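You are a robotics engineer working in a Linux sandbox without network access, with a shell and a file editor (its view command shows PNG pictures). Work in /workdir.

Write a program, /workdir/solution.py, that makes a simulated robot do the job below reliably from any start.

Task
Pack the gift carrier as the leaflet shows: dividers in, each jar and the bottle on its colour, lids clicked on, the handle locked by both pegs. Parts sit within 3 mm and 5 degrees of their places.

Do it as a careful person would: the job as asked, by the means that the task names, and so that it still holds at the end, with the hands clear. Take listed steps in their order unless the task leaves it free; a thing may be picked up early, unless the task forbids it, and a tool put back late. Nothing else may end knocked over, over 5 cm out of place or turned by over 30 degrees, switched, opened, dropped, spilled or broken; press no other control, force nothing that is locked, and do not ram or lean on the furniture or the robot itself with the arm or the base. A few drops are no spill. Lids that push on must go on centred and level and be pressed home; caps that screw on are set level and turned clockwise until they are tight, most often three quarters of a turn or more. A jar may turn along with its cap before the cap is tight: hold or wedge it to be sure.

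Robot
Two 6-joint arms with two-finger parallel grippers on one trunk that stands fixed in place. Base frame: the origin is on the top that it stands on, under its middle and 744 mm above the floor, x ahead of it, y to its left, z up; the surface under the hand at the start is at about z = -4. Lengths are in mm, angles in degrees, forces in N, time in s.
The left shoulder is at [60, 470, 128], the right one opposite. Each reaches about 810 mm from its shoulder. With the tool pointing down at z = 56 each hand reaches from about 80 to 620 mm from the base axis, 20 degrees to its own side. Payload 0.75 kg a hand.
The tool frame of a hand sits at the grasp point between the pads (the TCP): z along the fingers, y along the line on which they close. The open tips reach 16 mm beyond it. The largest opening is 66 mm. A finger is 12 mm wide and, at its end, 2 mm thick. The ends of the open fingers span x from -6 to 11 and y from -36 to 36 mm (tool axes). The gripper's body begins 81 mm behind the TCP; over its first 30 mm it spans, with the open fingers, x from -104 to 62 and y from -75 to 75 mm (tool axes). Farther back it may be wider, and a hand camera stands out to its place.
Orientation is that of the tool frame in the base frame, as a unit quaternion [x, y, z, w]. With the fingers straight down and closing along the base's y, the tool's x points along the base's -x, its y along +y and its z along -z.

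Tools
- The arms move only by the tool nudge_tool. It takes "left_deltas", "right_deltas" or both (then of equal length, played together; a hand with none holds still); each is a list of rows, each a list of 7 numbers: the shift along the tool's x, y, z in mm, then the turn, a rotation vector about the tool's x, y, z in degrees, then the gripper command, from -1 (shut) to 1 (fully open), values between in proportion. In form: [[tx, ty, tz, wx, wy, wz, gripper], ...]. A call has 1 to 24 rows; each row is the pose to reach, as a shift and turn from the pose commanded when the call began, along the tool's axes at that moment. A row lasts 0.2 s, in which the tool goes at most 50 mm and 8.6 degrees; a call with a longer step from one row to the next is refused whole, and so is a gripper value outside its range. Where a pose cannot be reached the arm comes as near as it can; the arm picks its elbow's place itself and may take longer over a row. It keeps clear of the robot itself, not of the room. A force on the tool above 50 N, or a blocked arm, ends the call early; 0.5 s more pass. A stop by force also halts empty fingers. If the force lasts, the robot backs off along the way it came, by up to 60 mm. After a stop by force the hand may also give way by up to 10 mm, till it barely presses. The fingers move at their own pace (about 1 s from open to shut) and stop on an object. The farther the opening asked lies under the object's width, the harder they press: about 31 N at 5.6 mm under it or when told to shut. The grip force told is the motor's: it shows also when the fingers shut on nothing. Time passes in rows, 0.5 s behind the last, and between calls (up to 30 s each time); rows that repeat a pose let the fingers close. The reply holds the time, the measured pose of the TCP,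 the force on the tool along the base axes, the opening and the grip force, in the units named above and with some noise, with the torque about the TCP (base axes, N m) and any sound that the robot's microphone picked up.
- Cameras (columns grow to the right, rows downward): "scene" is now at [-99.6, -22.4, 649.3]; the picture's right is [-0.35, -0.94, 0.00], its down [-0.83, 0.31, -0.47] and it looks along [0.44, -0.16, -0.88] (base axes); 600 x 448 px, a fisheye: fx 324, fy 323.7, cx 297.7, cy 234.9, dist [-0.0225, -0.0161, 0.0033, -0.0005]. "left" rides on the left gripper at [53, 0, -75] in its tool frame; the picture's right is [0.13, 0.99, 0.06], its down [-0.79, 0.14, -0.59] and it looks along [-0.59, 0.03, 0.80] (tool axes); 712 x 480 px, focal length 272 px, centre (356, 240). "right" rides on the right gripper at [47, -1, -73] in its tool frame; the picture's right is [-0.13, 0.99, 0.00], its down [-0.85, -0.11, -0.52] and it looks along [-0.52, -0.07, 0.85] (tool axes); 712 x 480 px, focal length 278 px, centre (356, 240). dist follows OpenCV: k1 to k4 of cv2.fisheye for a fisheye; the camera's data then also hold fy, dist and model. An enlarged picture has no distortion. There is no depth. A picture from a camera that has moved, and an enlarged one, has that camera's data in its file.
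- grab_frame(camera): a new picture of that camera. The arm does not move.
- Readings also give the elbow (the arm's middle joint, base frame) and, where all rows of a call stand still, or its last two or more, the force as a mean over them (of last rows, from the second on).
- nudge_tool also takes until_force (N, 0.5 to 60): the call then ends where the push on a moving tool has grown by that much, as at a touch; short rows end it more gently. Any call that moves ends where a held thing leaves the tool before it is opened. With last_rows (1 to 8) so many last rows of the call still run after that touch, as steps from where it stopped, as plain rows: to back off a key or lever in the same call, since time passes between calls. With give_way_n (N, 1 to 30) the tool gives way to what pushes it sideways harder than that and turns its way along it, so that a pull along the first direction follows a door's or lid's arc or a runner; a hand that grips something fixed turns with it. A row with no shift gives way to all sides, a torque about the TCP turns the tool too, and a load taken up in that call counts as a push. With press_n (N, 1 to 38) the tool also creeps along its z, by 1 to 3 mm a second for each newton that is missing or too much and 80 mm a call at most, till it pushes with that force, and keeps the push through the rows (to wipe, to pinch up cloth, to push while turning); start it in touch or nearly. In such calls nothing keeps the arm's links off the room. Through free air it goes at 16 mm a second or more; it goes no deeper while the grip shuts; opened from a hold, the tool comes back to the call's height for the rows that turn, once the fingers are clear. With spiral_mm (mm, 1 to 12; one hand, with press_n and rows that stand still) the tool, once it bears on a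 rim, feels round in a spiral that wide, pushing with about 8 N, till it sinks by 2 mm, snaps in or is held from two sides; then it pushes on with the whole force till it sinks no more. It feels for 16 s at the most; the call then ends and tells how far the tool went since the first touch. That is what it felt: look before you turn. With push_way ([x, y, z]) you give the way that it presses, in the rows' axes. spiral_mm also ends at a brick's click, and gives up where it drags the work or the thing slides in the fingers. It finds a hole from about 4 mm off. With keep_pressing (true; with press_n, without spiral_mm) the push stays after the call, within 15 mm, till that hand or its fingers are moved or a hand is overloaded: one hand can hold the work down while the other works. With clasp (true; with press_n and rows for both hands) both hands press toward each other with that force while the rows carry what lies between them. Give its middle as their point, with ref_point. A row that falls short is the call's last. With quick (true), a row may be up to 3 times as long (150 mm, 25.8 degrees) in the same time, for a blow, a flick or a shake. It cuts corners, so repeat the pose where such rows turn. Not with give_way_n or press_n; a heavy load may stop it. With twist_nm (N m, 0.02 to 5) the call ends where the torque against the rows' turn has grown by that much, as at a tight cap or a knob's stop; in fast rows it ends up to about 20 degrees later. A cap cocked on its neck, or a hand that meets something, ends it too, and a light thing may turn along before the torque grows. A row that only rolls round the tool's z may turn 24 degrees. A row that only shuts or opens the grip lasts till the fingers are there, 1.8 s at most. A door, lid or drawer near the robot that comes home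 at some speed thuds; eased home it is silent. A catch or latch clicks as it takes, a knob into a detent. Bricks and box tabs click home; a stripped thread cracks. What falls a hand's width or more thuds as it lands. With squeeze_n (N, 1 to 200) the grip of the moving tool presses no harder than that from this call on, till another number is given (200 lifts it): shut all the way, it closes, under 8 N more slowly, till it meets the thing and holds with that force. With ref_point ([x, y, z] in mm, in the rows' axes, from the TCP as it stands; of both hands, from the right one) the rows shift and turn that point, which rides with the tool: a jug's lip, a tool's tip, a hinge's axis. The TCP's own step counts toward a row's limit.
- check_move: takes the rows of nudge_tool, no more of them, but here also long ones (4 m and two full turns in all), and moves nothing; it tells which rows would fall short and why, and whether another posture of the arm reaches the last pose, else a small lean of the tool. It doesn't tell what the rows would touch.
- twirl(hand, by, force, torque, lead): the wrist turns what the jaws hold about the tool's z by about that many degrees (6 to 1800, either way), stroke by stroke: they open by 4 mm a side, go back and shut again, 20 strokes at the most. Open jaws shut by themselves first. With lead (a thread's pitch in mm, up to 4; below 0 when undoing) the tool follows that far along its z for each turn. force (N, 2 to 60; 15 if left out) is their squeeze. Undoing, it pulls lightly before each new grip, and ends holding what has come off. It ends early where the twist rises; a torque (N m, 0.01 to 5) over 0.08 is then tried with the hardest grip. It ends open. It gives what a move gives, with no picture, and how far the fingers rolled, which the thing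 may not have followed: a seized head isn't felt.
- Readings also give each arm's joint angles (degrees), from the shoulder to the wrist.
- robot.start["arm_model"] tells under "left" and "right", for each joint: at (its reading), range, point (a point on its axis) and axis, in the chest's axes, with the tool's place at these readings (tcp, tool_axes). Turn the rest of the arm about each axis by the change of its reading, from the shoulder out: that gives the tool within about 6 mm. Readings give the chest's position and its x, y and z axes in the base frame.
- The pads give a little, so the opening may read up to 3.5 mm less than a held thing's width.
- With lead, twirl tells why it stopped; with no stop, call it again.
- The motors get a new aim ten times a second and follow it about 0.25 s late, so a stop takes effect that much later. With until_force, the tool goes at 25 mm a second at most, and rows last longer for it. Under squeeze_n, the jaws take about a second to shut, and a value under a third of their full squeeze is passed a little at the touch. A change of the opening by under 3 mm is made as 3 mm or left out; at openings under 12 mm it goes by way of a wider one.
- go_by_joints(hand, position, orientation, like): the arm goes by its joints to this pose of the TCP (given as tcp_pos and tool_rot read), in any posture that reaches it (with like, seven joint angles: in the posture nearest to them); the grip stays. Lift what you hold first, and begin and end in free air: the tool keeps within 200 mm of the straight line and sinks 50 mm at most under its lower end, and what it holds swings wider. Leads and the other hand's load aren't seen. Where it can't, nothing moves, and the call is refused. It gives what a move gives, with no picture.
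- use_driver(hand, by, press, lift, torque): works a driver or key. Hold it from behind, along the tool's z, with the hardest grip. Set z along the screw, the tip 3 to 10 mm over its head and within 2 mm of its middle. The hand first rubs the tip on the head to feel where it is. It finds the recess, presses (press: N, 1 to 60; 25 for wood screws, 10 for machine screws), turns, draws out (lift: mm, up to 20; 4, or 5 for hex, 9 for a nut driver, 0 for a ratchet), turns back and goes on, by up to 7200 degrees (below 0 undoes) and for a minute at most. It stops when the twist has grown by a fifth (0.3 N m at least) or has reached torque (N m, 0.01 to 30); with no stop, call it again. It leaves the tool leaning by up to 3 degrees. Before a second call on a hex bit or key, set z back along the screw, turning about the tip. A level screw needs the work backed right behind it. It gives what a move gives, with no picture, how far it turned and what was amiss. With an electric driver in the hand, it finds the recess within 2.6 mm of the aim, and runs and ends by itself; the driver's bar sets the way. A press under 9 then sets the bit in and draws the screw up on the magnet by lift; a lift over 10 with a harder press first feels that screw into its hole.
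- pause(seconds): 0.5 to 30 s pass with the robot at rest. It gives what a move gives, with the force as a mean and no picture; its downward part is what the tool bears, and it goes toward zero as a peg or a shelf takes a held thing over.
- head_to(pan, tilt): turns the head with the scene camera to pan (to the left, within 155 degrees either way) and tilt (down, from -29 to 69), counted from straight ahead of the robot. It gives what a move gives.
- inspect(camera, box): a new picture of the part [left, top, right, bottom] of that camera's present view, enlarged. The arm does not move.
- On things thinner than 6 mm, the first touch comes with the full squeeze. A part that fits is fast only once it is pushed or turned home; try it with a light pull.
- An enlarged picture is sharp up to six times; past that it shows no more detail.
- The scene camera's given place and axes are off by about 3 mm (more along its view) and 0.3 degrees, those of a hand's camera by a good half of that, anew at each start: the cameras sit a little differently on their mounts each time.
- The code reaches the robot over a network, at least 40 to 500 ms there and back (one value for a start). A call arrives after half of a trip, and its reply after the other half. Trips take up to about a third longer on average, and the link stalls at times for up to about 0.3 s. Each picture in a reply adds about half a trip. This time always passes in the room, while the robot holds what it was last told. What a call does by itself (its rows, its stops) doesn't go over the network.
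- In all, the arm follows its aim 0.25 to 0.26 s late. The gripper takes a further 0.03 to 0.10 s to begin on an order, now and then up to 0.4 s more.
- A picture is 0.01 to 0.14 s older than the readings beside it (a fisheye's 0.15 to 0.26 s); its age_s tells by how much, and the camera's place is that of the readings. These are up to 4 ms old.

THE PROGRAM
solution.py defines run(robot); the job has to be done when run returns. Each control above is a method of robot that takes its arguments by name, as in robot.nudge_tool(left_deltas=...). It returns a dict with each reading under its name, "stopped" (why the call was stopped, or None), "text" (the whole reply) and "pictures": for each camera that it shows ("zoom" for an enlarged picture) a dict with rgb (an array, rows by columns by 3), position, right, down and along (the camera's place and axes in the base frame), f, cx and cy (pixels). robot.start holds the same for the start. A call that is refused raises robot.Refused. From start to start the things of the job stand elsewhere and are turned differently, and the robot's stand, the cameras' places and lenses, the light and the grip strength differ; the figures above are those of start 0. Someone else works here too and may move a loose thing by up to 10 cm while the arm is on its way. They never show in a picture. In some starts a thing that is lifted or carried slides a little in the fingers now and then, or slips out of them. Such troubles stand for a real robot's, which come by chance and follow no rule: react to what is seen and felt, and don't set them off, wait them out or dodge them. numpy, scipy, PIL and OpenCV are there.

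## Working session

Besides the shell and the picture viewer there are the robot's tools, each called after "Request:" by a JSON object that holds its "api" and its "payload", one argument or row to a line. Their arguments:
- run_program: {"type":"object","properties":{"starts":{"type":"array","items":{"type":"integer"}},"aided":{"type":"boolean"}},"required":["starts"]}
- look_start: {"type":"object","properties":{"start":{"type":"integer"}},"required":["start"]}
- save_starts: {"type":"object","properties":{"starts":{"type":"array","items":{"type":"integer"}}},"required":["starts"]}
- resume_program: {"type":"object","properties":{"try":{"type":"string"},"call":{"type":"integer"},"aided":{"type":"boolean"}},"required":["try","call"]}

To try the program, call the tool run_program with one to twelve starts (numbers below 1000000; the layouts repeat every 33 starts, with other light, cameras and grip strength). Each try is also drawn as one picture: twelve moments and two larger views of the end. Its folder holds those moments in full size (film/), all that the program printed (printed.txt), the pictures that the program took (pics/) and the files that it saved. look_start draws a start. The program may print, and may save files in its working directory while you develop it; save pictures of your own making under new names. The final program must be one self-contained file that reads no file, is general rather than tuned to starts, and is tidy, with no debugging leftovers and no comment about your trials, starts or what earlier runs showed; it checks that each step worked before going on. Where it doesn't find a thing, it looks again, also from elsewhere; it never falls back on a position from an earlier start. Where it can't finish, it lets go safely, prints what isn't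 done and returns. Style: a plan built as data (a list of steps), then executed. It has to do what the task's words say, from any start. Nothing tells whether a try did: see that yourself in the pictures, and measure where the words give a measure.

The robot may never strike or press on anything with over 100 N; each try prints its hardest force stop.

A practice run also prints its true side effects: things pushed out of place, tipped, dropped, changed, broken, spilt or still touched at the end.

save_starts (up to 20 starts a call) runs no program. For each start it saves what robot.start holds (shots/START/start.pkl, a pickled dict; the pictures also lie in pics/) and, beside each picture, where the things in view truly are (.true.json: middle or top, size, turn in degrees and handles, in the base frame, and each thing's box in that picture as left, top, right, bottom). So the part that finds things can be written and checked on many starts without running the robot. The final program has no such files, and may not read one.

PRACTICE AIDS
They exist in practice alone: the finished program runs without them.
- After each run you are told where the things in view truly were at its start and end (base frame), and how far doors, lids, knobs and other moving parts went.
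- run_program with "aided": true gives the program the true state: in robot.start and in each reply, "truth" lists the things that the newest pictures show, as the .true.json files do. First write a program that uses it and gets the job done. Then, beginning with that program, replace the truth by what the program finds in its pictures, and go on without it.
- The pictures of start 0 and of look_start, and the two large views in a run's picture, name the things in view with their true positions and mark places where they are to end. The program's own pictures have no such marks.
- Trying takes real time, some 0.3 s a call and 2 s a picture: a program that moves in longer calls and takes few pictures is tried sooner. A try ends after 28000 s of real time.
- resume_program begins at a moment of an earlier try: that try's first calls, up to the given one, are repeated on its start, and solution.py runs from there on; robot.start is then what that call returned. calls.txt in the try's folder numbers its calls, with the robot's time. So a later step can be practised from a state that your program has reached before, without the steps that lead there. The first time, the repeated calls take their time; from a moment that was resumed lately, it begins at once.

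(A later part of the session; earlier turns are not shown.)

```bash
cd /workdir && cat src/f_scene.py
```

```text
# ---------------------------------------------------------------- what is on the table

# For each kind: how many there are, the turn after which it looks the same, the steps in which turns are
# tried, its attitude when it has toppled, and its hue, leeway in hue and least chroma.
Kind = namedtuple("Kind", "number period step toppled hue leeway chroma")
KINDS = {
    "handle": Kind(1, 180, 2.5, rx(90), 32, 25, 0.4),
    "long divider": Kind(1, 180, 3, rx(90), 43, 25, 0.25),
    "short divider": Kind(2, 180, 4, rx(90), 43, 25, 0.25),
    "bottle": Kind(1, 15, 7.5, rx(90), -143, 35, 0.3),
    "jar": Kind(5, 15, 7.5, rx(90), 0, 180, 0.2),
    "lid": Kind(5, 15, 15, rx(90), 58, 30, 0.0),
    "peg": Kind(2, 360, 15, ry(-90), -2, 24, 0.2),
}
UPRIGHT = np.eye(3)
ASKEW = [rx(a) for a in (20, 45, 68, 112)] + [ry(b) @ rx(a) for a, b in ((0, 12), (90, 8), (90, 18), (70, 12))]
SURE = 0.55


class Scene:
    """The things on the table, and the cameras that tell where they are."""

    def __init__(self, robot, arms):
        self.robot, self.arms = robot, arms
        self.level, self.scale, self.white = 0.0, 1.0, np.zeros(3)
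        self.things = [Thing("stand", SHAPES["stand"], np.eye(4))]
        self.carrier = None
        robot.head_to(pan=0, tilt=64)
        self.fisheye = robot.grab_frame(camera="scene")["pictures"]["scene"]
        self.head = Frame(shift(*self.fisheye["position"]))

    def new(self, kind, T):
        return Thing(kind, SHAPES[kind].scaled(self.scale), T)

    def all(self, *kinds):
        return [thing for thing in self.things if thing.kind in kinds]

    def loose(self, *kinds):
        return [thing for thing in self.all(*(kinds or KINDS)) if thing.parent is None]

    def group(self, frame):
        """A thing and all that rides on it."""
        return [thing for thing in self.things if frame in thing.chain()]

    def forget(self, thing):
        self.things = [other for other in self.things if thing not in other.chain()]

    def lacking(self):
        return [kind for kind, spec in KINDS.items() if len(self.all(kind)) < spec.number]

    def zoom(self, points, arm=None):
        """An enlarged picture of these points, from the scene camera or from an arm's."""
        if arm:
            name, lens, mount, told = arm.side, arm.lens, arm.camera, forward(arm.side, arm.q) @ arm.told_mount
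            c = apply(inv(mount.W), points)
            uv = lens["f"] * c[:, :2] / np.maximum(c[:, 2:], 1)
        else:
            name, lens, mount, told = "scene", self.fisheye, self.head, shift(*self.fisheye["position"])
            c = apply(inv(camera_pose(lens)), points)
            across = np.hypot(c[:, :1], c[:, 1:2]) + 1e-9
            angle = np.arctan2(across, c[:, 2:])
            angle *= np.polyval([*lens["dist"][::-1], 1], angle ** 2)
            uv = angle * c[:, :2] / across * (lens["f"], lens["fy"])
        uv = np.clip(uv + (lens["cx"], lens["cy"]), 5, np.subtract(lens["rgb"].shape[1::-1], 5)).astype(int)
        box = np.append(uv.min(0) - 4, uv.max(0) + 5).tolist()
        picture = self.robot.inspect(camera=name, box=box)["pictures"]["zoom"]
        view = View(picture, Frame(inv(told) @ camera_pose(picture), mount))
        view.cover([block for each in self.arms for block in each.blocks()[:2 if each is arm else None]], 4)
        return view

    def zoom_on(self, things, margin=0, arm=None):
        corners = np.vstack([apply(thing.W, thing.shape.corners()) for thing in things])
        return self.zoom(np.vstack([corners + (margin * x, margin * y, 0) for x, y in SQUARE]), arm)

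    def overview(self):
        return [self.zoom(patch(xs, ys, [0])) for xs in ((-130, 200), (180, 640))
                for ys in ((-560, -170), (-190, 190), (170, 560))]

    def tint(self, views, thing, points):
        """Hue and chroma at some points of a thing."""
        colour = colour_at(views, thing, points, self.things)
        if colour is None:
            return 0.0, -1.0
        r, g, b = colour - self.white
        warm, green = r - (g + b) / 2, 0.866 * (g - b)
        return np.arctan2(green, warm) / RAD, np.hypot(green, warm)

    @staticmethod
    def resting(thing, reach, height):
        """The covariance, along its own axes, of a thing that may have slid on what it rests on."""
        half = norm(np.ptp(thing.shape.bounds(), axis=0)) / 2
        axes = block_diag(*[thing.W[:3, :3]] * 2)
        turn = 0.1 if len(thing.shape.drums) and abs(thing.W[2, 2]) > 0.9 else 75 * reach / half
        if thing.fallen:
            return axes.T @ spread(reach + 2, reach + 2, 5, 5, 5, turn) @ axes
        return axes.T @ spread(reach, reach, height, 0.05, 0.05, turn) @ axes

    def refit(self, views, thing, reach=2.0, height=0.3):
        """Fit a thing that rests on something. Gives how well it fits and how much of it is seen."""
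        prior = self.resting(thing, reach, height)
        views = [view for view in views if view.shows(view.project(apply(thing.W, thing.shape.points))).any()]
        if not views:
            return 0.0, 0.0
        share = fit(views, [thing], {thing: prior}, self.things)[1][thing][0]
        eye = apply(inv(thing.W), views[0].frame.W[:3, 3])
        facing = (~thing.shape.hides(eye, thing.shape.edges(eye)[0], -0.25)).sum()
        seen = np.vstack([visible_edges(view, thing, self.things)[0] for view in views])
        return share, len(np.unique(seen.round(1), axis=0)) / facing

    def raise_to_table(self, thing):
        """Lift a thing that seems to reach into the table."""
        thing.T = shift(z=max(thing.shape.laid(thing.T[:3, :3], self.level)[2, 3] - thing.T[2, 3], 0)) @ thing.T

    def clashes(self, thing):
        """Whether a thing would stand inside a known one."""
        middle = thing.shape.bounds().mean(0)
        points = apply(thing.W, np.vstack([thing.shape.points, middle]))
        return any(other.shape.distance(apply(inv(other.W), points)).min() < -2.2
                   for other in self.things if other.kind != "rack")

    def candidates(self, chart, kind, lies, fallen=False):
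        """Things of a kind, each with a merit, that the chart shows lying in one of these ways (attitude, height)."""
        spec, shape, found = KINDS[kind], SHAPES[kind].scaled(self.scale), []
        rests = [T for R, height in lies
                 for T in turned(spec.period if R is UPRIGHT else 360, spec.step, shape.laid(R, height))]
        for score, T in chart.sweep(shape, rests, 5 * spec.number + 5 * len(lies) + 3):
            thing = Thing(kind, shape, T)
            thing.fallen = fallen
            share, seen = self.refit(chart.views, thing, height=2.0 if "divider" in kind and lean(T) < 30 else 0.5)
            self.raise_to_table(thing)
            thing.hue, chroma = self.tint(chart.views, thing, shape.paint)
            gleams = kind == "lid" and 0 <= chroma < 0.35 and score > 0.6
            coloured = gleams or abs(wrap(thing.hue - spec.hue)) <= spec.leeway and chroma > max(spec.chroma, 0.15)
            if share > SURE and seen > 0.3 and coloured:
                found.append((share * min(seen + 0.2, 1) ** 0.3 + 0.5 * score, thing))
        return found

    def admit(self, chart, candidates):
        """Add the best of these things, as far as any of their kind are missing."""
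        for merit, thing in sorted(candidates, key=lambda entry: -entry[0]):
            if merit > 0.85 and thing.kind in self.lacking() and not self.clashes(thing):
                thing.fallen |= lean(thing.T) > 30
                self.things.append(thing)
                chart.erase(thing)

    def gone(self, views, things, least):
        """Those of the things that the views ought to show in their places, but do not."""
        missed = []
        for thing in things:
            before = thing.T
            share, seen = self.refit(views, thing)
            thing.T = before
            if seen > 0.3 and share < least:
                missed.append(thing)
        return missed

    def find_lacking(self, views, toppled=True):
        """Look for missing things that stand on the table, or also for those that lie toppled on it."""
        chart = Chart(views, self.level)
        for thing in self.things:
            chart.erase(thing)
        for kind in self.lacking():
            lies = [(UPRIGHT, 3 if "divider" in kind else 0)] + [(KINDS[kind].toppled, 0)] * toppled
            self.admit(chart, self.candidates(chart, kind, lies))

    def find_askew(self, views):
        """Look for missing things that lie on others or lean against them."""
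        chart = Chart(views, self.level)
        for thing in self.things:
            if thing.kind in ("stand", "leaflet"):
                chart.erase(thing)
            else:
                chart.erase_edges(thing, self.things)
        for kind in self.lacking():
            lies = [*itertools.product((UPRIGHT, KINDS[kind].toppled), (14, 44, 72)), *((R, 2) for R in ASKEW)]
            self.admit(chart, self.candidates(chart, kind, lies, fallen=True))

    def update(self, views):
        """Forget the loose things that are no longer in their places, and look for all that are missing."""
        for thing in self.gone(views, self.loose(), SURE):
            self.forget(thing)
        for find in (self.find_lacking, self.find_askew):
            if self.lacking():
                find(views)

    def follow_carrier(self, views):
        """Find the carrier anew, wherever it may have been put."""
        carrier, before = self.carrier, self.carrier.T
        if self.refit(views, carrier, 5, 0.05)[0] > SURE:
            return
        for _, T in Chart(views, self.level).sweep(carrier.shape, turned(180, 3), 8, step=4):
            carrier.T = pose(rz(heading(before) + wrap(heading(T) - heading(before), 180)), T[:3, 3])
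            if self.refit(views, carrier, 4, 0.05)[0] > SURE:
                return
        carrier.T = before
        raise Setback("the carrier is not to be seen")

    def add_best(self, views, things):
        shares = [self.refit(views, thing)[0] for thing in things]
        if max(shares, default=0) < 0.5:
            return None
        self.things.append(things[int(np.argmax(shares))])
        return self.things[-1]

    def find_carrier(self, views):
        """Find the carrier and a first measure of the kit's size."""
        chart = Chart(views, self.level)
        hits = [(*hit, k) for k in (0.92, 0.96, 1.0, 1.04, 1.08)
                for hit in chart.sweep(SHAPES["carrier"].scaled(k), turned(180, 3), 1, step=4)]
        _, T, self.scale = max(hits, key=lambda hit: hit[0], default=(0, np.eye(4), 1))
        carrier = self.new("carrier", T)
        for reach in (12, 3):
            share = fit(views, [carrier], {carrier: spread(reach, reach, reach, 0, 0, 1)})[1][carrier][0]
        if share < SURE:
            raise Setback("the carrier is not to be seen")
        larger = (chart.eye[2] - self.level) / (chart.eye[2] - carrier.T[2, 3])
        self.scale *= larger
        self.carrier = self.new("carrier", pose(rz(heading(carrier.T)),
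                                                chart.eye + larger * (carrier.T[:3, 3] - chart.eye)))
        self.things.append(self.carrier)
        self.find_leaflet(chart)

    def find_leaflet(self, chart):
        """The leaflet is to be kept clear of, and its paper tells what white looks like."""
        card, found = SHAPES["leaflet"], []
        for score, T in chart.sweep(card, turned(70, 1.5, pose(rz(-35))), 150):
            leaflet = Thing("leaflet", card, T)
            fifths = [colour_at(chart.views, leaflet, points) for line in (card.paint, card.paint * (-2, 1, 0))
                      for points in np.array_split(line, 5)]
            if 60 < T[0, 3] - self.carrier.T[0, 3] < 380 and all(colour is not None for colour in fifths):
                paper, table = np.min(fifths, axis=1).reshape(2, 5).mean(1)
                found.append((score + (paper - table) / 2, leaflet))
        found.sort(key=lambda entry: -entry[0])
        leaflet = self.add_best(chart.views, [leaflet for _, leaflet in found[:10]])
        if leaflet:
            self.size_leaflet(chart.views, leaflet)
            paper = colour_at(chart.views, leaflet, leaflet.shape.paint)
            self.white = self.white if paper is None else paper

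    @staticmethod
    def size_leaflet(views, leaflet):
        """Make the leaflet as wide as the stretch between the two edges of its paper."""
        ys, zs = np.arange(-400, 400, 2), range(6, 120, 4)
        face = apply(leaflet.W, [(z * CARD_SLOPE, y, z) for y in ys for z in zs])
        light = np.max([view.sample(view.project(face)).min(1) * view.shows(view.project(face)) for view in views], 0)
        light = ndimage.grey_closing(np.log(light + 12).reshape(len(ys), -1), (5, 1))
        step = np.clip(np.roll(light, -3, axis=0) - np.roll(light, 3, axis=0), -0.5, 0.5).mean(1)
        edges = (step - step[:, None]) * (abs(ys[:, None] - ys - 420) < 45)
        left, right = ys[list(np.unravel_index(edges.argmax(), edges.shape))]
        leaflet.T = leaflet.T @ shift(y=(left + right) / 2)
        leaflet.shape = leaflet.shape.scaled((left - right) / 420)

    def find_rack(self, views):
        self.add_best(views, [self.new("rack", shift(z=self.level - divider.T[2, 3]) @ divider.T @ shift(y=y))
                              for divider in self.all("long divider", "short divider")
                              for y in np.array([-40, 0, 40]) * self.scale])

    def calibrate(self, looks, views):
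        """From looks at the carrier (arm, joints, camera as seen, its covariance): the errors of
        the arms' readings and camera mounts, the table's height and the kit's size."""
        sigma = np.array([5, 5, 8, 1, 0.02] + 2 * [0.7, 0.7, 0.7, 2, 2, 2] + 2 * [2, 2, 2.5, 0.2, 0.2, 0.2]
                         + 2 * [1.5, 1.5, 1.5, 0.25, 0.25, 0.01])

        def parts(u):
            x, errors = u * sigma, {}
            for arm, offsets, mount, foot in zip(self.arms, *x[5:].reshape(3, 2, 6)):
                base = shift(*shoulder(arm.side))
                errors[arm] = offsets, arm.told_mount @ twist(mount), base @ twist(foot) @ inv(base)
            return self.carrier.T @ pose(rz(x[3]), x[:3]), 1 + x[4], errors

        def misses(u):
            carrier, larger, errors = parts(u)
            rows = [u]
            for arm, q, camera, covariance in looks:
                offsets, mount, footing = errors[arm]
                model = footing @ forward(arm.side, q + offsets) @ mount
                miss = between(carrier @ pose(camera[:3, :3], larger * camera[:3, 3]), model)
                root = np.linalg.cholesky(covariance + spread(0.2, 0.2, 0.2, 0.06, 0.06, 0.06))
                rows.append(np.linalg.solve(root, miss))
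            return np.concatenate(rows)

        rough = least_squares(misses, 0 * sigma, method="lm").x
        self.carrier.T, larger, errors = parts(least_squares(misses, rough, loss="soft_l1", f_scale=2.0).x)
        self.scale, self.level = self.scale * larger, self.carrier.T[2, 3]
        self.carrier.shape = SHAPES["carrier"].scaled(self.scale)
        for arm in self.arms:
            arm.offsets, arm.camera.T, arm.footing = errors[arm]
            arm.drop_fix()
        fit(views, [self.carrier], {self.head: spread(4, 4, 5, 0.35, 0.35, 0.35)})
        for leaflet in self.all("leaflet"):
            leaflet.T[2, 3] = self.level
            self.refit(views, leaflet, 5)

    def clearance(self, poses, points, ignore=(), enough=25.0, table=True):
        """For each pose: how near the points that ride with it come to the table or to a thing."""
        poses = np.asarray(poses)
        world = points @ poses[:, :3, :3].transpose(0, 2, 1) + poses[:, None, :3, 3]
        gap = np.minimum(world[..., 2] - (self.level if table else -np.inf), enough)
        for thing in self.things:
            if not any(frame in ignore for frame in thing.chain()):
                corners = apply(thing.W, thing.shape.corners())
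                low, high = corners.min(0) - enough, corners.max(0) + enough
                near = (world[..., 0] > low[0]) & (world[..., 1] > low[1]) & (world < high).all(-1)
                gap[near] = np.minimum(gap[near], thing.shape.distance(apply(inv(thing.W), world[near])))
        return gap.min(1)
```

```bash
cd /workdir && cat src/g_ways.py
```

```text
# ---------------------------------------------------------------- choosing holds and ways

# For each kind: where the finger tips may hold it (x, z, turn, width between the pads), the heights over its seat
# at which it meets a narrow mouth, the way out of the seat along its own axes, and how far off it may be at a mouth.
Part = namedtuple("Part", "holds mouths out play")
PARTS = {
    "long divider": Part([(x, 18, 0, 8) for x in (0, -12, 12)], [34], EZ, 0.5),
    "short divider": Part([(x, 18, 0, 8) for x in (-20, 20, -32, 32)], [34, 16.6], EZ, 0.5),
    "jar": Part([(0, 37.5, 0, 44)], [34], EZ, 2.0),
    "bottle": Part([(0, 44, 0, 44)], [34], EZ, 2.0),
    "lid": Part([(0, 4, 0, 45)], [11.5], EZ, 0.6),
    "handle": Part([(x, 113, 0, 24) for x in (0, -30, 30)], [36], EZ, 0.6),
    "peg": Part([(-11, 3, 0, 16), (-11, 3, 180, 16), (0, 3, 90, 38.5), (0, 3, 270, 38.5)], [20.6], -EX, 0.8),
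}
TILTS = (0, 12, -12, 16, 20, 24, -24, 28, 33, -33, 40, -40, 48, -48)
TIP = PAD + 4 * EZ
ROOM_TO_TAKE, ROOM_TO_LEAVE, ROOM_IN_NOTCH = 12.0, 7.0, 5.0

# A hold: the tool's pose in the part's frame, the width between the pads, and how much wider they may open.
Hold = namedtuple("Hold", "cost T width room")
# A carry: the like poses of a hold in which a thing is taken and is left, and where it is left.
Carry = namedtuple("Carry", "cost arm thing hold taken left place")


def toppled(thing):
    return lean(thing.W) > 30


def upright_holds(kind, scale):
    for (x, z, yaw, width), tilt in itertools.product(PARTS[kind].holds, TILTS):
        height = z * scale + 4 * np.cos(tilt * RAD) + 5.5 * abs(np.sin(tilt * RAD))
        pads = pose(down(yaw, tilt), (x * scale, 0, height))
        cost = (tilt / 30) ** 2 / 2 + abs(x) / 50 + yaw % 180 / 60
        yield Hold(cost, pads @ shift(*-PAD), width * scale, ROOM_TO_TAKE)


def toppled_holds(kind, scale):
    """Slanting holds, with which a quarter turn round the pads stands a part up, and square ones to shift it."""
    flat = [down(90, 90) @ rz(90) @ ry(tilt) for tilt in (0, 25, -25)]
    tips = {
        "long divider": [(down(90, 45), (0, -1.2, 23.5), 50.4, ROOM_IN_NOTCH),
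                         *((R, (x, 0.3, 17), 34, ROOM_TO_TAKE) for R in flat for x in (0, -55, 55))],
        "short divider": [*((down(90, 48), (x, -1, 0), 55.7, ROOM_IN_NOTCH) for x in (-32.6, 32.6)),
                          *((R, (x, 0.3, 17), 34, ROOM_TO_TAKE) for R in flat for x in (-20, 20, -45, 45))],
        "handle": [*((down(90, 45), (x, 6, 58), 6, ROOM_TO_TAKE) for x in (-109, 109)),
                   *((R, (x, 5, 119), 13, ROOM_TO_TAKE) for R in flat for x in (0, -50, 50))],
        "jar": [(down(0, tilt), (9, 0, 26), 44, ROOM_TO_TAKE) for tilt in (36, 45, 54, 72, 90, 110)],
        "bottle": [(down(0, tilt), (9, 0, 32), 44, ROOM_TO_TAKE) for tilt in (36, 45, 54, 72, 90, 110)],
        "lid": [(down(0, tilt), (3, 0, z), 45, ROOM_TO_TAKE) for tilt, z in ((45, 6), (90, 7), (135, 9))],
        "peg": [(down(0, -tilt), (-13, 0, 6.5), 16, ROOM_TO_TAKE) for tilt in (45, 75)],
    }
    for (R, tip, width, room), roll in itertools.product(tips[kind], (0, 180)):
        yield Hold(0, pose(R @ rz(roll), np.multiply(tip, scale)) @ shift(*-TIP), width * scale, room)


def opening_at(scene, hold, T):
    """How wide the fingers open to take a part at T: in the carrier there is less room."""
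    cramped = scene.carrier.shape.distance(apply(inv(scene.carrier.W), [T[:3, 3]]))[0] < 5
    return min(hold.width + hold.room, hold.width + ROOM_TO_LEAVE if cramped else OPEN)


def reach_cost(scene, arm, thing, hold, T, seated=False, ignore=()):
    """The cost of the best of the like poses of a hold on a part at T, and that pose; one tried before costs more.
    The hand comes down from above, and at a seat it goes the last stroke the way the part goes in."""
    part = PARTS[thing.kind]
    back = T[:3, :3] @ part.out * (part.mouths[0] + 12) if seated else 45 * EZ
    way = np.array([shift(*back * s / 3) for s in range(3)] + [shift(*back + z * EZ) for z in (0, 14, 30, 55, 80, 110)])
    grips = np.array(turned(360, KINDS[thing.kind].period, hold.T))
    poses = way @ (T @ grips)[:, None]
    cost = hold.cost + arm.strain(poses[:, [0, 3, 5]], 6, 110).mean(1)
    for earlier in arm.tried:
        cost += 4 * (norm((poses[:, 0] - earlier) * (100, 100, 100, 1), axis=(1, 2)) < 15)
    able = np.flatnonzero(np.isfinite(cost))
    if len(able):
        points = hand_points(opening_at(scene, hold, T))
        gaps = scene.clearance(poses[able].reshape(-1, 4, 4), points, [thing, *ignore]).reshape(len(able), -1)
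        cost[able] += np.where(gaps.min(1) > 0.6, (1 / np.maximum(gaps, 0.6)) @ (5, 4, 3, 4, 5, 6, 6, 6, 6), np.inf)
    return cost.min(), grips[cost.argmin()]


def reach_costs(scene, thing, T, seated=False, ignore=(), like=()):
    """Cost, pose, arm and hold, for each arm and each hold of a part at T.
    Holds that are impossible in all of the like lists are not looked at."""
    holds = (toppled_holds if toppled(thing) else upright_holds)(thing.kind, scene.scale)
    return [(np.inf, None, arm, hold) if like and all(np.isinf(costs[i][0]) for costs in like)
            else (*reach_cost(scene, arm, thing, hold, T, seated, ignore), arm, hold)
            for i, (arm, hold) in enumerate(itertools.product(scene.arms, holds))]


def cheapest(carries):
    return min(carries, key=lambda carry: carry.cost, default=Carry(np.inf, *[None] * 6))


def best_carry(thing, starts, ends, place=None):
    return cheapest(Carry(take + leave, arm, thing, hold, taken, left, place)
                    for (take, taken, arm, hold), (leave, left, _, _) in zip(starts, ends))


def free_places(scene, thing, near, room, number=3, attitude=UPRIGHT, height=0.0):
    """Poses on the table, not far from a point, where the part would have most room."""
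    period = KINDS[thing.kind].period if attitude is UPRIGHT else 360
    rests = np.array(turned(period, 45, thing.shape.laid(attitude, height)))
    footprint = apply(inv(rests[0]), apply(rests[0], thing.shape.points[::4]) * (1, 1, 0) + 5 * EZ)
    places = []
    for x, y in itertools.product(range(60, 500, 30), range(-390, 400, 30)):
        poses = shift(x, y, scene.level) @ rests
        gaps = scene.clearance(poses, footprint, [thing], room, table=False)
        good = gaps > max(15, 0.6 * gaps.max())
        if good.any():
            places.append((gaps[good].mean() - 0.06 * norm((x, y) - np.array(near)), (x, y), poses[good]))
    chosen = {}
    for _, spot, poses in sorted(places, key=lambda place: -place[0]):
        if len(chosen) < number and all(norm(np.subtract(spot, other)) > 70 for other in chosen):
            chosen[spot] = poses
    return [T for poses in chosen.values() for T in poses]


def carry_upright(scene, thing, ignore):
    """The best carry that stands a toppled part up, or that lays it where this is easier.
    The fingers reach below a short divider, so that it is let go a little above the table."""
    near, height = thing.W[:2, 3], 6 if thing.kind == "short divider" else 0
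    starts = reach_costs(scene, thing, thing.W, False, ignore)
    stands = [(reach_costs(scene, thing, place), place)
              for place in free_places(scene, thing, near, 60, 5, UPRIGHT, height)]
    options = [best_carry(thing, starts, *stand) for stand in stands]
    if cheapest(options).cost > 30:
        for place in free_places(scene, thing, near, 60, 5, KINDS[thing.kind].toppled):
            stop = reach_costs(scene, thing, place)
            first = best_carry(thing, starts, stop, place)
            second = cheapest(best_carry(thing, stop, *stand) for stand in stands)
            options.append(first._replace(cost=max(first.cost, second.cost) + 8))
    return cheapest(options)


def carry_toward(scene, thing, seat, ignore=()):
    """The best carry to a seat, or to a place on the table from where a new hold gets there."""
    if toppled(thing):
        return carry_upright(scene, thing, ignore)
    starts, ends = reach_costs(scene, thing, thing.W, False, ignore), reach_costs(scene, thing, seat, True, ignore)
    options = [best_carry(thing, starts, ends)]
    if options[0].cost > 22 and all(np.isfinite([entry[0] for entry in costs]).any() for costs in (starts, ends)):
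        for place in free_places(scene, thing, (140, 0), 45):
            stop = reach_costs(scene, thing, place, like=(starts, ends))
            first = best_carry(thing, starts, stop, place)
            options.append(first._replace(cost=max(first.cost, best_carry(thing, stop, ends).cost) + 8))
    return cheapest(options)


def plan_carry(scene, thing, seat):
    """The next carry that helps to get a part to its seat; it may be of a neighbour that is in the way."""
    options = [carry_toward(scene, thing, seat)]
    for other in scene.loose("handle", "bottle", "jar", "lid", "peg"):
        near = other.shape.distance(apply(inv(other.W), [thing.W[:3, 3], seat[:3, 3]])).min() < 150
        if options[0].cost > 23 and near and other is not thing and not toppled(other):
            eased = carry_toward(scene, thing, seat, [other]).cost + 18
            if eased < options[0].cost:
                starts = reach_costs(scene, other, other.W)
                for place in free_places(scene, other, other.W[:2, 3], 130):
                    aside = best_carry(other, starts, reach_costs(scene, other, place, like=[starts]), place)
                    options.append(aside._replace(cost=eased + 0.1 * aside.cost))
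    return cheapest(options)


def within_reach(arm, T):
    """The pose, shifted toward or away from the shoulder as little as is needed to reach it."""
    away = unit((T[:3, 3] - HAND * T[:3, 2] - shoulder(arm.side))[:2])
    nearby = (shift(*d * away) @ T for d in sorted(range(-120, 130, 8), key=abs))
    return next((P for P in nearby if np.isfinite(arm.strain(P))), T)


def swing(arm, A, B, inward):
    """Poses from A to B round the shoulder, drawn inward halfway, turning the way the wrist can."""
    a, b, centre = arm.joints(A), arm.joints(B), shoulder(arm.side)
    turn = (b[0] - b[5]) - (a[0] - a[5])
    turn += rotvec(B[:3, :3] @ (rz(turn) @ A[:3, :3]).T)[2]
    rest = rotvec((rz(turn) @ A[:3, :3]).T @ B[:3, :3])
    ends = [complex(*(T[:2, 3] - centre[:2])) for T in (A, B)]
    bearings, radii = np.angle(ends), np.abs(ends)
    length = norm([np.ptp(bearings) * radii.max(), np.ptp(radii) + 3 * abs(inward), A[2, 3] - B[2, 3]])
    poses = []
    for s in np.linspace(0, 1, int(max(length / 26, abs(turn) / 7, norm(rest) / 5)) + 2):
        radius = radii @ (1 - s, s) - inward * np.sin(np.pi * s)
        at = radius * np.exp(1j * bearings @ (1 - s, s)) + complex(*centre[:2])
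        height = (1 - s) * A[2, 3] + s * B[2, 3]
        poses.append(pose(rz(s * turn) @ A[:3, :3] @ rot(s * rest), (at.real, at.imag, height)))
    return poses


def route(scene, arm, B):
    """The lowest clear way from where the tool is to B: up, across and down."""
    A, points, ignore = arm.tool.T, arm.points(), [arm.tool]
    hang = -min((points @ T[2, :3]).min() for T in (A, B))
    lowest = scene.level + hang + (35 if arm.held else 115)
    for room, height, inward in itertools.product((16, 8), np.arange(lowest, 340, 15), (0, 70, -70, 150)):
        C, D = (within_reach(arm, shift(z=height - T[2, 3]) @ T) if T[2, 3] < height else T for T in (A, B))
        up, across, drop = straight(A, C, 14), swing(arm, C, D, inward), straight(D, B, 14)
        across[1:-1] = [within_reach(arm, T) for T in across[1:-1]]
        if (np.isfinite(arm.strain(np.array(across[1:]))).all()
                and scene.clearance(across, points, ignore, room).min() >= room
                and scene.clearance(up + drop, points, ignore, 2).min() > 0):
            return up + across[1:] + drop[:-1] + straight(([D] + drop)[-2], B, 7)
    raise Setback(f"the {arm.side} hand finds no clear way")


def viewpoints(scene, arm, number):
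    """Postures, as unlike as can be, from which the hand's camera sees the whole carrier."""
    centre = scene.carrier.W[:3, 3]
    ahead = unit((centre - shoulder(arm.side)) * (1, 1, 0))
    corners = apply(scene.carrier.W, scene.carrier.shape.corners())
    poses = []
    for yaw, tilt, back, aside, height in itertools.product(range(0, 360, 20), (-25, 0, 25, 40), (0, 50, 100, 160, 230),
                                                            (-130, -60, 0, 60, 130), (165, 215)):
        T = pose(down(yaw, tilt), centre - back * ahead + aside * np.cross(EZ, ahead) + height * EZ)
        c = apply(inv(T @ arm.camera.T), corners)
        across, downward = (c[:, :2] / np.maximum(c[:, 2:], 1)).T
        if abs(across).max() < 1.0 and -0.8 < downward.min() and downward.mean() < -0.2:
            poses.append(T)
    poses = np.array(poses)
    poses = poses[(arm.strain(poses, 6) < 2.5) & (scene.clearance(poses, hand_points(OPEN)) > 24)]
    joints = arm.joints(poses) * (2, 1.5, 1, 1.5, 1, 1)
    chosen = [int(joints[:, 5].argmin())]
    while len(chosen) < number:
        chosen.append(int(norm(joints[:, None] - joints[chosen], axis=2).min(1).argmax()))
    return poses[sorted(chosen, key=lambda i: joints[i, 5])]


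def lookouts(scene, arm):
    """Poses from which the hand's camera looks over its side of the table."""
    poses = []
    for bearing, far in ((0, 300), (35, 430), (40, 250), (70, 430), (85, 250)):
        yaw = -bearing * SIDES[arm.side]
        poses.append(pose(down(yaw, -5), shoulder(arm.side) + rz(yaw) @ (far, 0, 100)))
    return [T for T in poses if scene.clearance([T], hand_points(OPEN))[0] > 24]
```

```bash
cd /workdir && cat src/h_hands.py
```

```text
# ---------------------------------------------------------------- taking, carrying and seating

TOOL_DOUBT = spread(0.7, 0.7, 0.5, 0.15, 0.15, 0.2)
WELL_PLACED, MISS_ALLOWED, TURN_ALLOWED, TURN_DOUBT = 1.9, 3.0, 5.0, 3.5


class Unseen(Setback):
    """The fingers hold a thing, but the cameras do not tell how."""


def travel(scene, arm, T):
    """Take a hand to a pose, with the other one out of the way."""
    for other in scene.arms:
        if other is not arm:
            park(scene, other)
    arm.drop_fix()
    arm.move(route(scene, arm, T))


def park(scene, arm):
    arm.drop_fix()
    if not arm.parked():
        arm.move(route(scene, arm, arm.home))


def study_arms(scene, views):
    """Look at the carrier from many postures, and so learn where the hands truly are."""
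    shots = []
    for arm in scene.arms:
        for T in viewpoints(scene, arm, 7):
            travel(scene, arm, T)
            shots.append((arm, arm.view(), arm.q))
    for arm in scene.arms:
        park(scene, arm)
    for priors in ([spread(9, 9, 9, 3, 3, 3), spread(3, 3, 3, 1, 1, 1)], [spread(3, 3, 3, 1, 1, 1)]):
        looks = []
        for arm, view, q in shots:
            view.frame = camera = Frame(arm.footing @ forward(arm.side, q + arm.offsets) @ arm.camera.T)
            for prior in priors:
                covariances, shares = fit([view], [scene.carrier], {camera: prior}, scene.things)
            if shares[scene.carrier][0] > SURE:
                looks.append((arm, q, inv(scene.carrier.W) @ camera.W, covariances[camera]))
        scene.calibrate(looks, views)
    if min(sum(look[0] is arm for look in looks) for arm in scene.arms) < 3:
        raise Setback("the hands' cameras do not show the carrier well enough")


def top_of(scene, thing):
    return max(apply(part.W, part.shape.corners())[:, 2].max() for part in scene.group(thing))


def empty_hand(arm):
    arm.held, arm.pads.T = None, shift(*PAD)


def check_hold(scene, arm):
    """Raise a setback if the fingers have shut on nothing."""
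    thing = arm.held
    if thing and arm.gap < max(0.8 * arm.hold.width - 4, 2):
        scene.forget(thing)
        empty_hand(arm)
        raise Setback(f"the {thing.kind} has left the fingers")


def locate(scene, arm, thing):
    """Find, with the hand's camera, just where the hand is against a thing that rests. Gives the view."""
    views, before = [arm.view()], thing.T
    if thing.fallen:
        views.append(scene.zoom_on([thing], 30))
    for coarse, reach in ((True, 4.0), (False, 1.5)):
        priors = {thing: scene.resting(thing, reach, 1.0), arm.tool: spread(0.3, 0.3, 1.0, 0.3, 0.3, 0.1)}
        share, count = fit(views, scene.group(thing), priors, scene.things, coarse)[1][thing]
    if share < SURE or count < 20:
        thing.T = before
        arm.drop_fix()
        raise Setback(f"the {thing.kind} is not where it was seen")
    if thing.fallen or toppled(thing):
        scene.raise_to_table(thing)
    arm.keep_fix()
    return views[0]


def check_neighbours(scene, view, thing):
    """Raise a setback, once for each, if things that might now be in the hand's way have left their places."""
    near = [other for other in scene.loose() if other is not thing and not other.doubts
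            and other.shape.distance(apply(inv(other.W), [thing.W[:3, 3]]))[0] < 150]
    gone = near and scene.gone([view, scene.zoom_on(near)], near, 0.45)
    if gone:
        for other in gone:
            other.doubts += 1
        raise Setback(f"a {gone[0].kind} nearby is not where it was seen")


def way_out(scene, thing):
    """The direction in which a part comes free: upward, unless it is a peg in its hole."""
    pinned = thing.kind == "peg" and scene.carrier.shape.distance(
        apply(inv(scene.carrier.W) @ thing.W, thing.shape.points)).min() < -1.5
    return thing.W[:3, :3] @ PARTS["peg"].out if pinned else EZ


def take(scene, carry):
    """Grip a thing and lift it."""
    arm, thing, hold = carry.arm, carry.thing, carry.hold
    arm.tried.append(thing.W @ carry.taken)
    arm.opening = opening_at(scene, hold, thing.W)
    if arm.opening < arm.gap - 3:
        arm.fingers(arm.opening)
    rise = top_of(scene, thing) + 32 - (thing.W @ carry.taken)[2, 3]
    travel(scene, arm, shift(z=rise + 10 * thing.fallen) @ thing.W @ carry.taken)
    check_neighbours(scene, locate(scene, arm, thing), thing)
    if scene.clearance([thing.W @ carry.taken], arm.points(), [thing], table=False)[0] < -1:
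        raise Setback(f"the {thing.kind} needs another hold")
    arm.settle(shift(z=rise - 10) @ thing.W @ carry.taken, hold.room / 8)
    arm.settle(thing.W @ carry.taken, 0.8)
    arm.fingers(0)
    if not hold.width - 4.5 < arm.gap < hold.width + 2.5:
        raise Setback(f"the fingers did not shut on the {thing.kind}")
    thing.attach(arm.pads)
    thing.T = thing.T @ carry.taken @ inv(carry.left)
    squared = inv(arm.pads.T) @ inv(carry.left)
    thing.T = pose(squared[:3, :3], (thing.T[0, 3], squared[1, 3], thing.T[2, 3]))
    arm.held, arm.hold, thing.fallen = thing, hold, False
    arm.glide(shift(*30 * way_out(scene, thing)) @ arm.tool.T, free=False)
    check_hold(scene, arm)


def look_at_carrier(scene, also=()):
    """A view from the scene camera, with the carrier fitted to it, and one from each hand.
    Those of parked hands are enlarged, and fitted to the carrier."""
    carrier, before = scene.carrier, scene.carrier.T
    things = [*scene.group(carrier), *also]
    views = [scene.zoom_on(things)]
    if fit(views, [carrier], {carrier: scene.resting(carrier, 3.5, 0.05)}, scene.things)[1][carrier][0] < SURE:
        carrier.T = before
        raise Setback("the carrier is not where it was seen")
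    for arm in scene.arms:
        if not arm.parked():
            views.append(arm.view())
            continue
        view = scene.zoom_on(things, arm=arm)
        share, count = fit([view], [carrier], {view.frame: spread(1, 1, 1, 0.3, 0.3, 0.2)}, scene.things)[1][carrier]
        if share > SURE and count > 60:
            views.append(view)
    return views


def watch(scene, arm, seat, reach=1.0):
    """Find just how the held thing lies in the fingers and against its seat.
    The farther it seems to have slid, the clearer the pictures have to show it."""
    thing, carrier = arm.held, scene.carrier
    check_hold(scene, arm)
    views = look_at_carrier(scene, [thing]) if seat.parent else [arm.view(), scene.zoom_on([thing])]
    load, before, fits = scene.group(thing), arm.pads.T, {}
    for stage, wider in enumerate((reach, reach, 2, 4)):
        if stage < 2 or max(fits) < 0.6:
            arm.pads.T = before
            priors = {arm.pads: spread(3 * wider, 0.7 * reach, 3 * wider, 1.5 * reach, 5 * wider, reach)}
            shares = fit(views, load, priors, scene.things, coarse=stage > 0)[1]
            between_pads = thing.shape.distance(apply(inv(thing.W) @ arm.tool.T, [PAD]))[0] < 3
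            fits[between_pads * max(shares.values())[0] - 0.025 * stage] = arm.pads.T
    if max(fits) < 0.45:
        arm.pads.T = before
        raise Unseen(f"the {thing.kind} is not to be seen in the fingers")
    arm.pads.T = fits[max(fits)]
    if seat.parent:
        priors.update({carrier: scene.resting(carrier, 1.0, 0.05), arm.tool: TOOL_DOUBT})
        if seat.parent is not carrier:
            priors[seat.parent] = scene.resting(seat.parent, 1.0, 0.1)
    fit(views, [*load, *seat.chain()[1:]], priors, scene.things, coarse=False)
    arm.keep_fix()


def open_hand(arm, parent):
    """Let go of the held thing, which from now on rides on parent."""
    arm.held.attach(parent)
    empty_hand(arm)
    arm.fingers(arm.hold.width + min(arm.hold.room, ROOM_TO_LEAVE))


def rise_over(scene, arm, thing):
    arm.glide(shift(z=top_of(scene, thing) + 32 - arm.tool.T[2, 3]) @ arm.tool.T, free=False)


def let_go(scene, arm, parent=None):
    thing = arm.held
    open_hand(arm, parent)
    rise_over(scene, arm, thing)


def set_down(scene, arm, place):
    """Put the held thing on the table."""
    thing = arm.held

    def tool_at(height):
        return shift(z=height) @ place @ inv(thing.W) @ arm.tool.T

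    travel(scene, arm, tool_at(15))
    with contextlib.suppress(Unseen):
        watch(scene, arm, Frame(place), 0.25)
    arm.glide(tool_at(-1.5), 2, free=False)
    arm.relax()
    let_go(scene, arm)
    thing.T = pose(place[:3, :3], (*thing.T[:2, 3], thing.shape.laid(place[:3, :3], scene.level)[2, 3]))
    locate(scene, arm, thing)


def tool_for(arm, seat, height, aside=(0, 0, 0)):
    """The pose of the tool that has the held part so far out of its seat."""
    return seat.W @ shift(*PARTS[arm.held.kind].out * height + aside) @ inv(arm.held.W) @ arm.tool.T


def way_left(thing, seat):
    corners = thing.shape.corners()
    return ((apply(inv(seat.W) @ thing.W, corners) - corners) @ PARTS[thing.kind].out).max()


def check_drag(scene, before):
    if norm(between(before, scene.carrier.T) * (1, 1, 1, 2, 2, 2)) > 4:
        raise Setback("the carrier is being pushed along")


def pass_mouth(scene, arm, seat, mouth):
    """Try lightly, again and again, till the held part gets past a height at which it may catch."""
    thing, before = arm.held, scene.carrier.T
    part, rng = PARTS[thing.kind], np.random.default_rng(len(arm.tried))
    for attempt in range(12):
        aside = np.cross(part.out, rng.normal(size=3)) * min(0.1 * attempt, 0.7)
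        arm.settle(tool_for(arm, seat, mouth + 3, aside), part.play, 3)
        arm.glide(tool_for(arm, seat, mouth - 6, aside), 2, free=False)
        watch(scene, arm, seat, 0.5)
        if way_left(thing, seat) < mouth - 2:
            return
        check_drag(scene, before)
        arm.glide(tool_for(arm, seat, mouth + 9), 4, free=False)
        if norm(rotvec(arm.pads.T)) > 25:
            break
    raise Setback(f"the {thing.kind} does not go in")


def enter(scene, arm, seat):
    """Bring the held part to its seat and lead it in."""
    mouths = np.multiply(PARTS[arm.held.kind].mouths, scene.scale)
    travel(scene, arm, tool_for(arm, seat, mouths[0] + 12))
    watch(scene, arm, seat)
    for mouth in mouths:
        pass_mouth(scene, arm, seat, mouth)


def slide(scene, arm, seat, height, leeway, push=0):
    """Slide the held part on, in short strokes, down to some height over its seat, easing it where it binds."""
    thing, before = arm.held, scene.carrier.T
    out, rng = PARTS[thing.kind].out, np.random.default_rng(0)
    for attempt in range(6):
        aside = np.cross(out, rng.normal(size=3)) * min(0.5 * attempt, 1.5)
        way = way_left(thing, seat) - height
        for goal in np.linspace(height + way, height, int(abs(way) / 12) + 2)[1:]:
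            arm.glide(tool_for(arm, seat, goal, aside), 3, free=False)
            if way_left(thing, seat) > goal + 6:
                break
        else:
            if push:
                arm.move([tool_for(arm, seat, height - 1, aside)] * 2, -push * seat.W[:3, :3] @ out, free=False)
            if way_left(thing, seat) < height + leeway:
                return
        arm.glide(tool_for(arm, seat, way_left(thing, seat) + 4), 3, free=False)
        watch(scene, arm, seat, 0.6)
        check_drag(scene, before)
    raise Setback(f"the {thing.kind} does not go home")


def centre(arm, seat):
    """Lift the held jar or bottle a little and stand it down again, till it is in the middle of its cell."""
    aside, floor = np.zeros(3), np.clip(between(seat.W, arm.held.W)[2] - 1, -0.5, 1.5)
    for attempt in range(8):
        miss = between(seat.W, arm.held.W)[:3] * (1, 1, 0)
        if norm(miss) < 0.7 + 0.07 * attempt:
            break
        if attempt:
            aside -= 0.5 * miss
        arm.glide(tool_for(arm, seat, floor + 5, aside), 3)
        arm.glide(tool_for(arm, seat, floor, aside), 2, free=False)


def slot_in(scene, arm, seat):
    """Seat a divider or the handle."""
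    enter(scene, arm, seat)
    slide(scene, arm, seat, 0, 3, push=4)
    arm.relax()
    let_go(scene, arm, scene.carrier)


def stand_in(scene, arm, seat):
    """Stand a jar or the bottle in its cell."""
    enter(scene, arm, seat)
    slide(scene, arm, seat, -0.5, 5)
    centre(arm, seat)
    let_go(scene, arm, scene.carrier)


def poking(arm, point, direction):
    """The present pose of the tool on the held part, shifted so that shut fingers would touch it at a point."""
    hold = inv(arm.held.W) @ arm.tool.T
    tips = apply(hold, [TIP - 5.5 * EX, TIP + 5.5 * EX])
    weights = np.exp(2 * (tips - tips.mean(0)) @ direction)
    return shift(*point - weights @ tips / weights.sum()) @ hold


def click_on(scene, arm, seat):
    """Set a lid on its jar, and press on its middle with the shut fingers, harder and harder, till it clicks."""
    lid = arm.held
    arm.sounds = ""
    enter(scene, arm, seat)
    jar = seat.parent
    arm.settle(tool_for(arm, seat, 3.5, between(jar.W, jar.seat.W)[:3] * (1, 1, 0)), 0.8, 2)
    touching = seat.W @ poking(arm, lid.shape.bounds()[1] * EZ, -EZ)
    open_hand(arm, jar)
    lid.T = seat.T
    arm.glide(shift(z=9) @ touching, free=False)
    arm.fingers(0)
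    arm.settle(shift(z=5) @ touching, 1.5)
    for force in (5, 12, 19, 26, 32, 37, 42):
        if not clicked(arm):
            arm.move([touching] * 3, -force * EZ, free=False)
    arm.relax()
    rise_over(scene, arm, lid)
    arm.fingers(40)
    if not clicked(arm):
        lid.attach(None)
        lid.fallen = True
        raise Setback("the lid does not click")


def clicked(arm):
    return "snap" in arm.sounds or "click" in arm.sounds


def pin_in(scene, arm, seat):
    """Put a peg most of the way in, let go, and nudge it home with the shut fingers."""
    peg = arm.held
    enter(scene, arm, seat)
    slide(scene, arm, seat, 4.5, 3)
    low, high = peg.shape.bounds()
    touching = poking(arm, np.array([low[0], 0, (low[2] + high[2]) / 2]), EX)
    arm.relax()
    open_hand(arm, scene.carrier)
    for beyond in (2, 4, 6):
        arm.settle(seat.W @ shift(-13) @ touching, 1.2)
        arm.fingers(0)
        arm.glide(seat.W @ shift(beyond) @ touching, 2, free=False)
        arm.glide(seat.W @ shift(-10) @ touching, free=False)
        arm.fingers(40)
        peg.T = seat.T @ shift(-1.5)
        if measure(scene, look_at_carrier(scene), peg, arm)[0] < WELL_PLACED:
            break
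    rise_over(scene, arm, peg)


def nearest_like(thing, seat):
    """Of the poses in which a part would look as in a seat, the one nearest to its own."""
    period = KINDS[thing.kind].period
    turn = heading(inv(seat.W) @ thing.W)
    return seat.T @ pose(rz(turn if period < 180 else turn - wrap(turn, period)))


def measure(scene, views, thing, arm=None):
    """How far, in mm and in degrees, a part that was let go is from its seat, which it cannot lie below."""
    carrier, seat = scene.carrier, nearest_like(thing, thing.seat)
    priors = {thing: spread(1.5, 0.7, 1.5, 2, 2, 1), carrier: scene.resting(carrier, 0.5, 0.05)}
    if thing.kind in ("jar", "bottle"):
        thing.T = pose(seat[:3, :3], (*thing.T[:2, 3], seat[2, 3]))
        priors[thing] = scene.resting(thing, 1.5, 0.2)
    elif "divider" in thing.kind:
        thing.T = seat @ twist(between(seat, thing.T) * (0, 0, 1, 0, 1, 0))
        priors[thing] = spread(0.3, 0.5, 0.8, 1, 1, 0.4)
    fit(views, scene.group(thing), {thing: priors[thing]}, scene.things)
    if arm:
        priors[arm.tool] = TOOL_DOUBT
    shares = fit(views, [*scene.group(thing), carrier], priors, scene.things, coarse=False)[1]
    if any(share < 0.4 and count > 15 for share, count in shares.values()):
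        return np.inf, np.inf
    middle = shift(*thing.shape.bounds().mean(0))
    miss = between(seat @ middle, thing.T @ middle)
    miss[2] = max(miss[2], 0)
    return norm(miss[:3]), norm(miss[3:])
```

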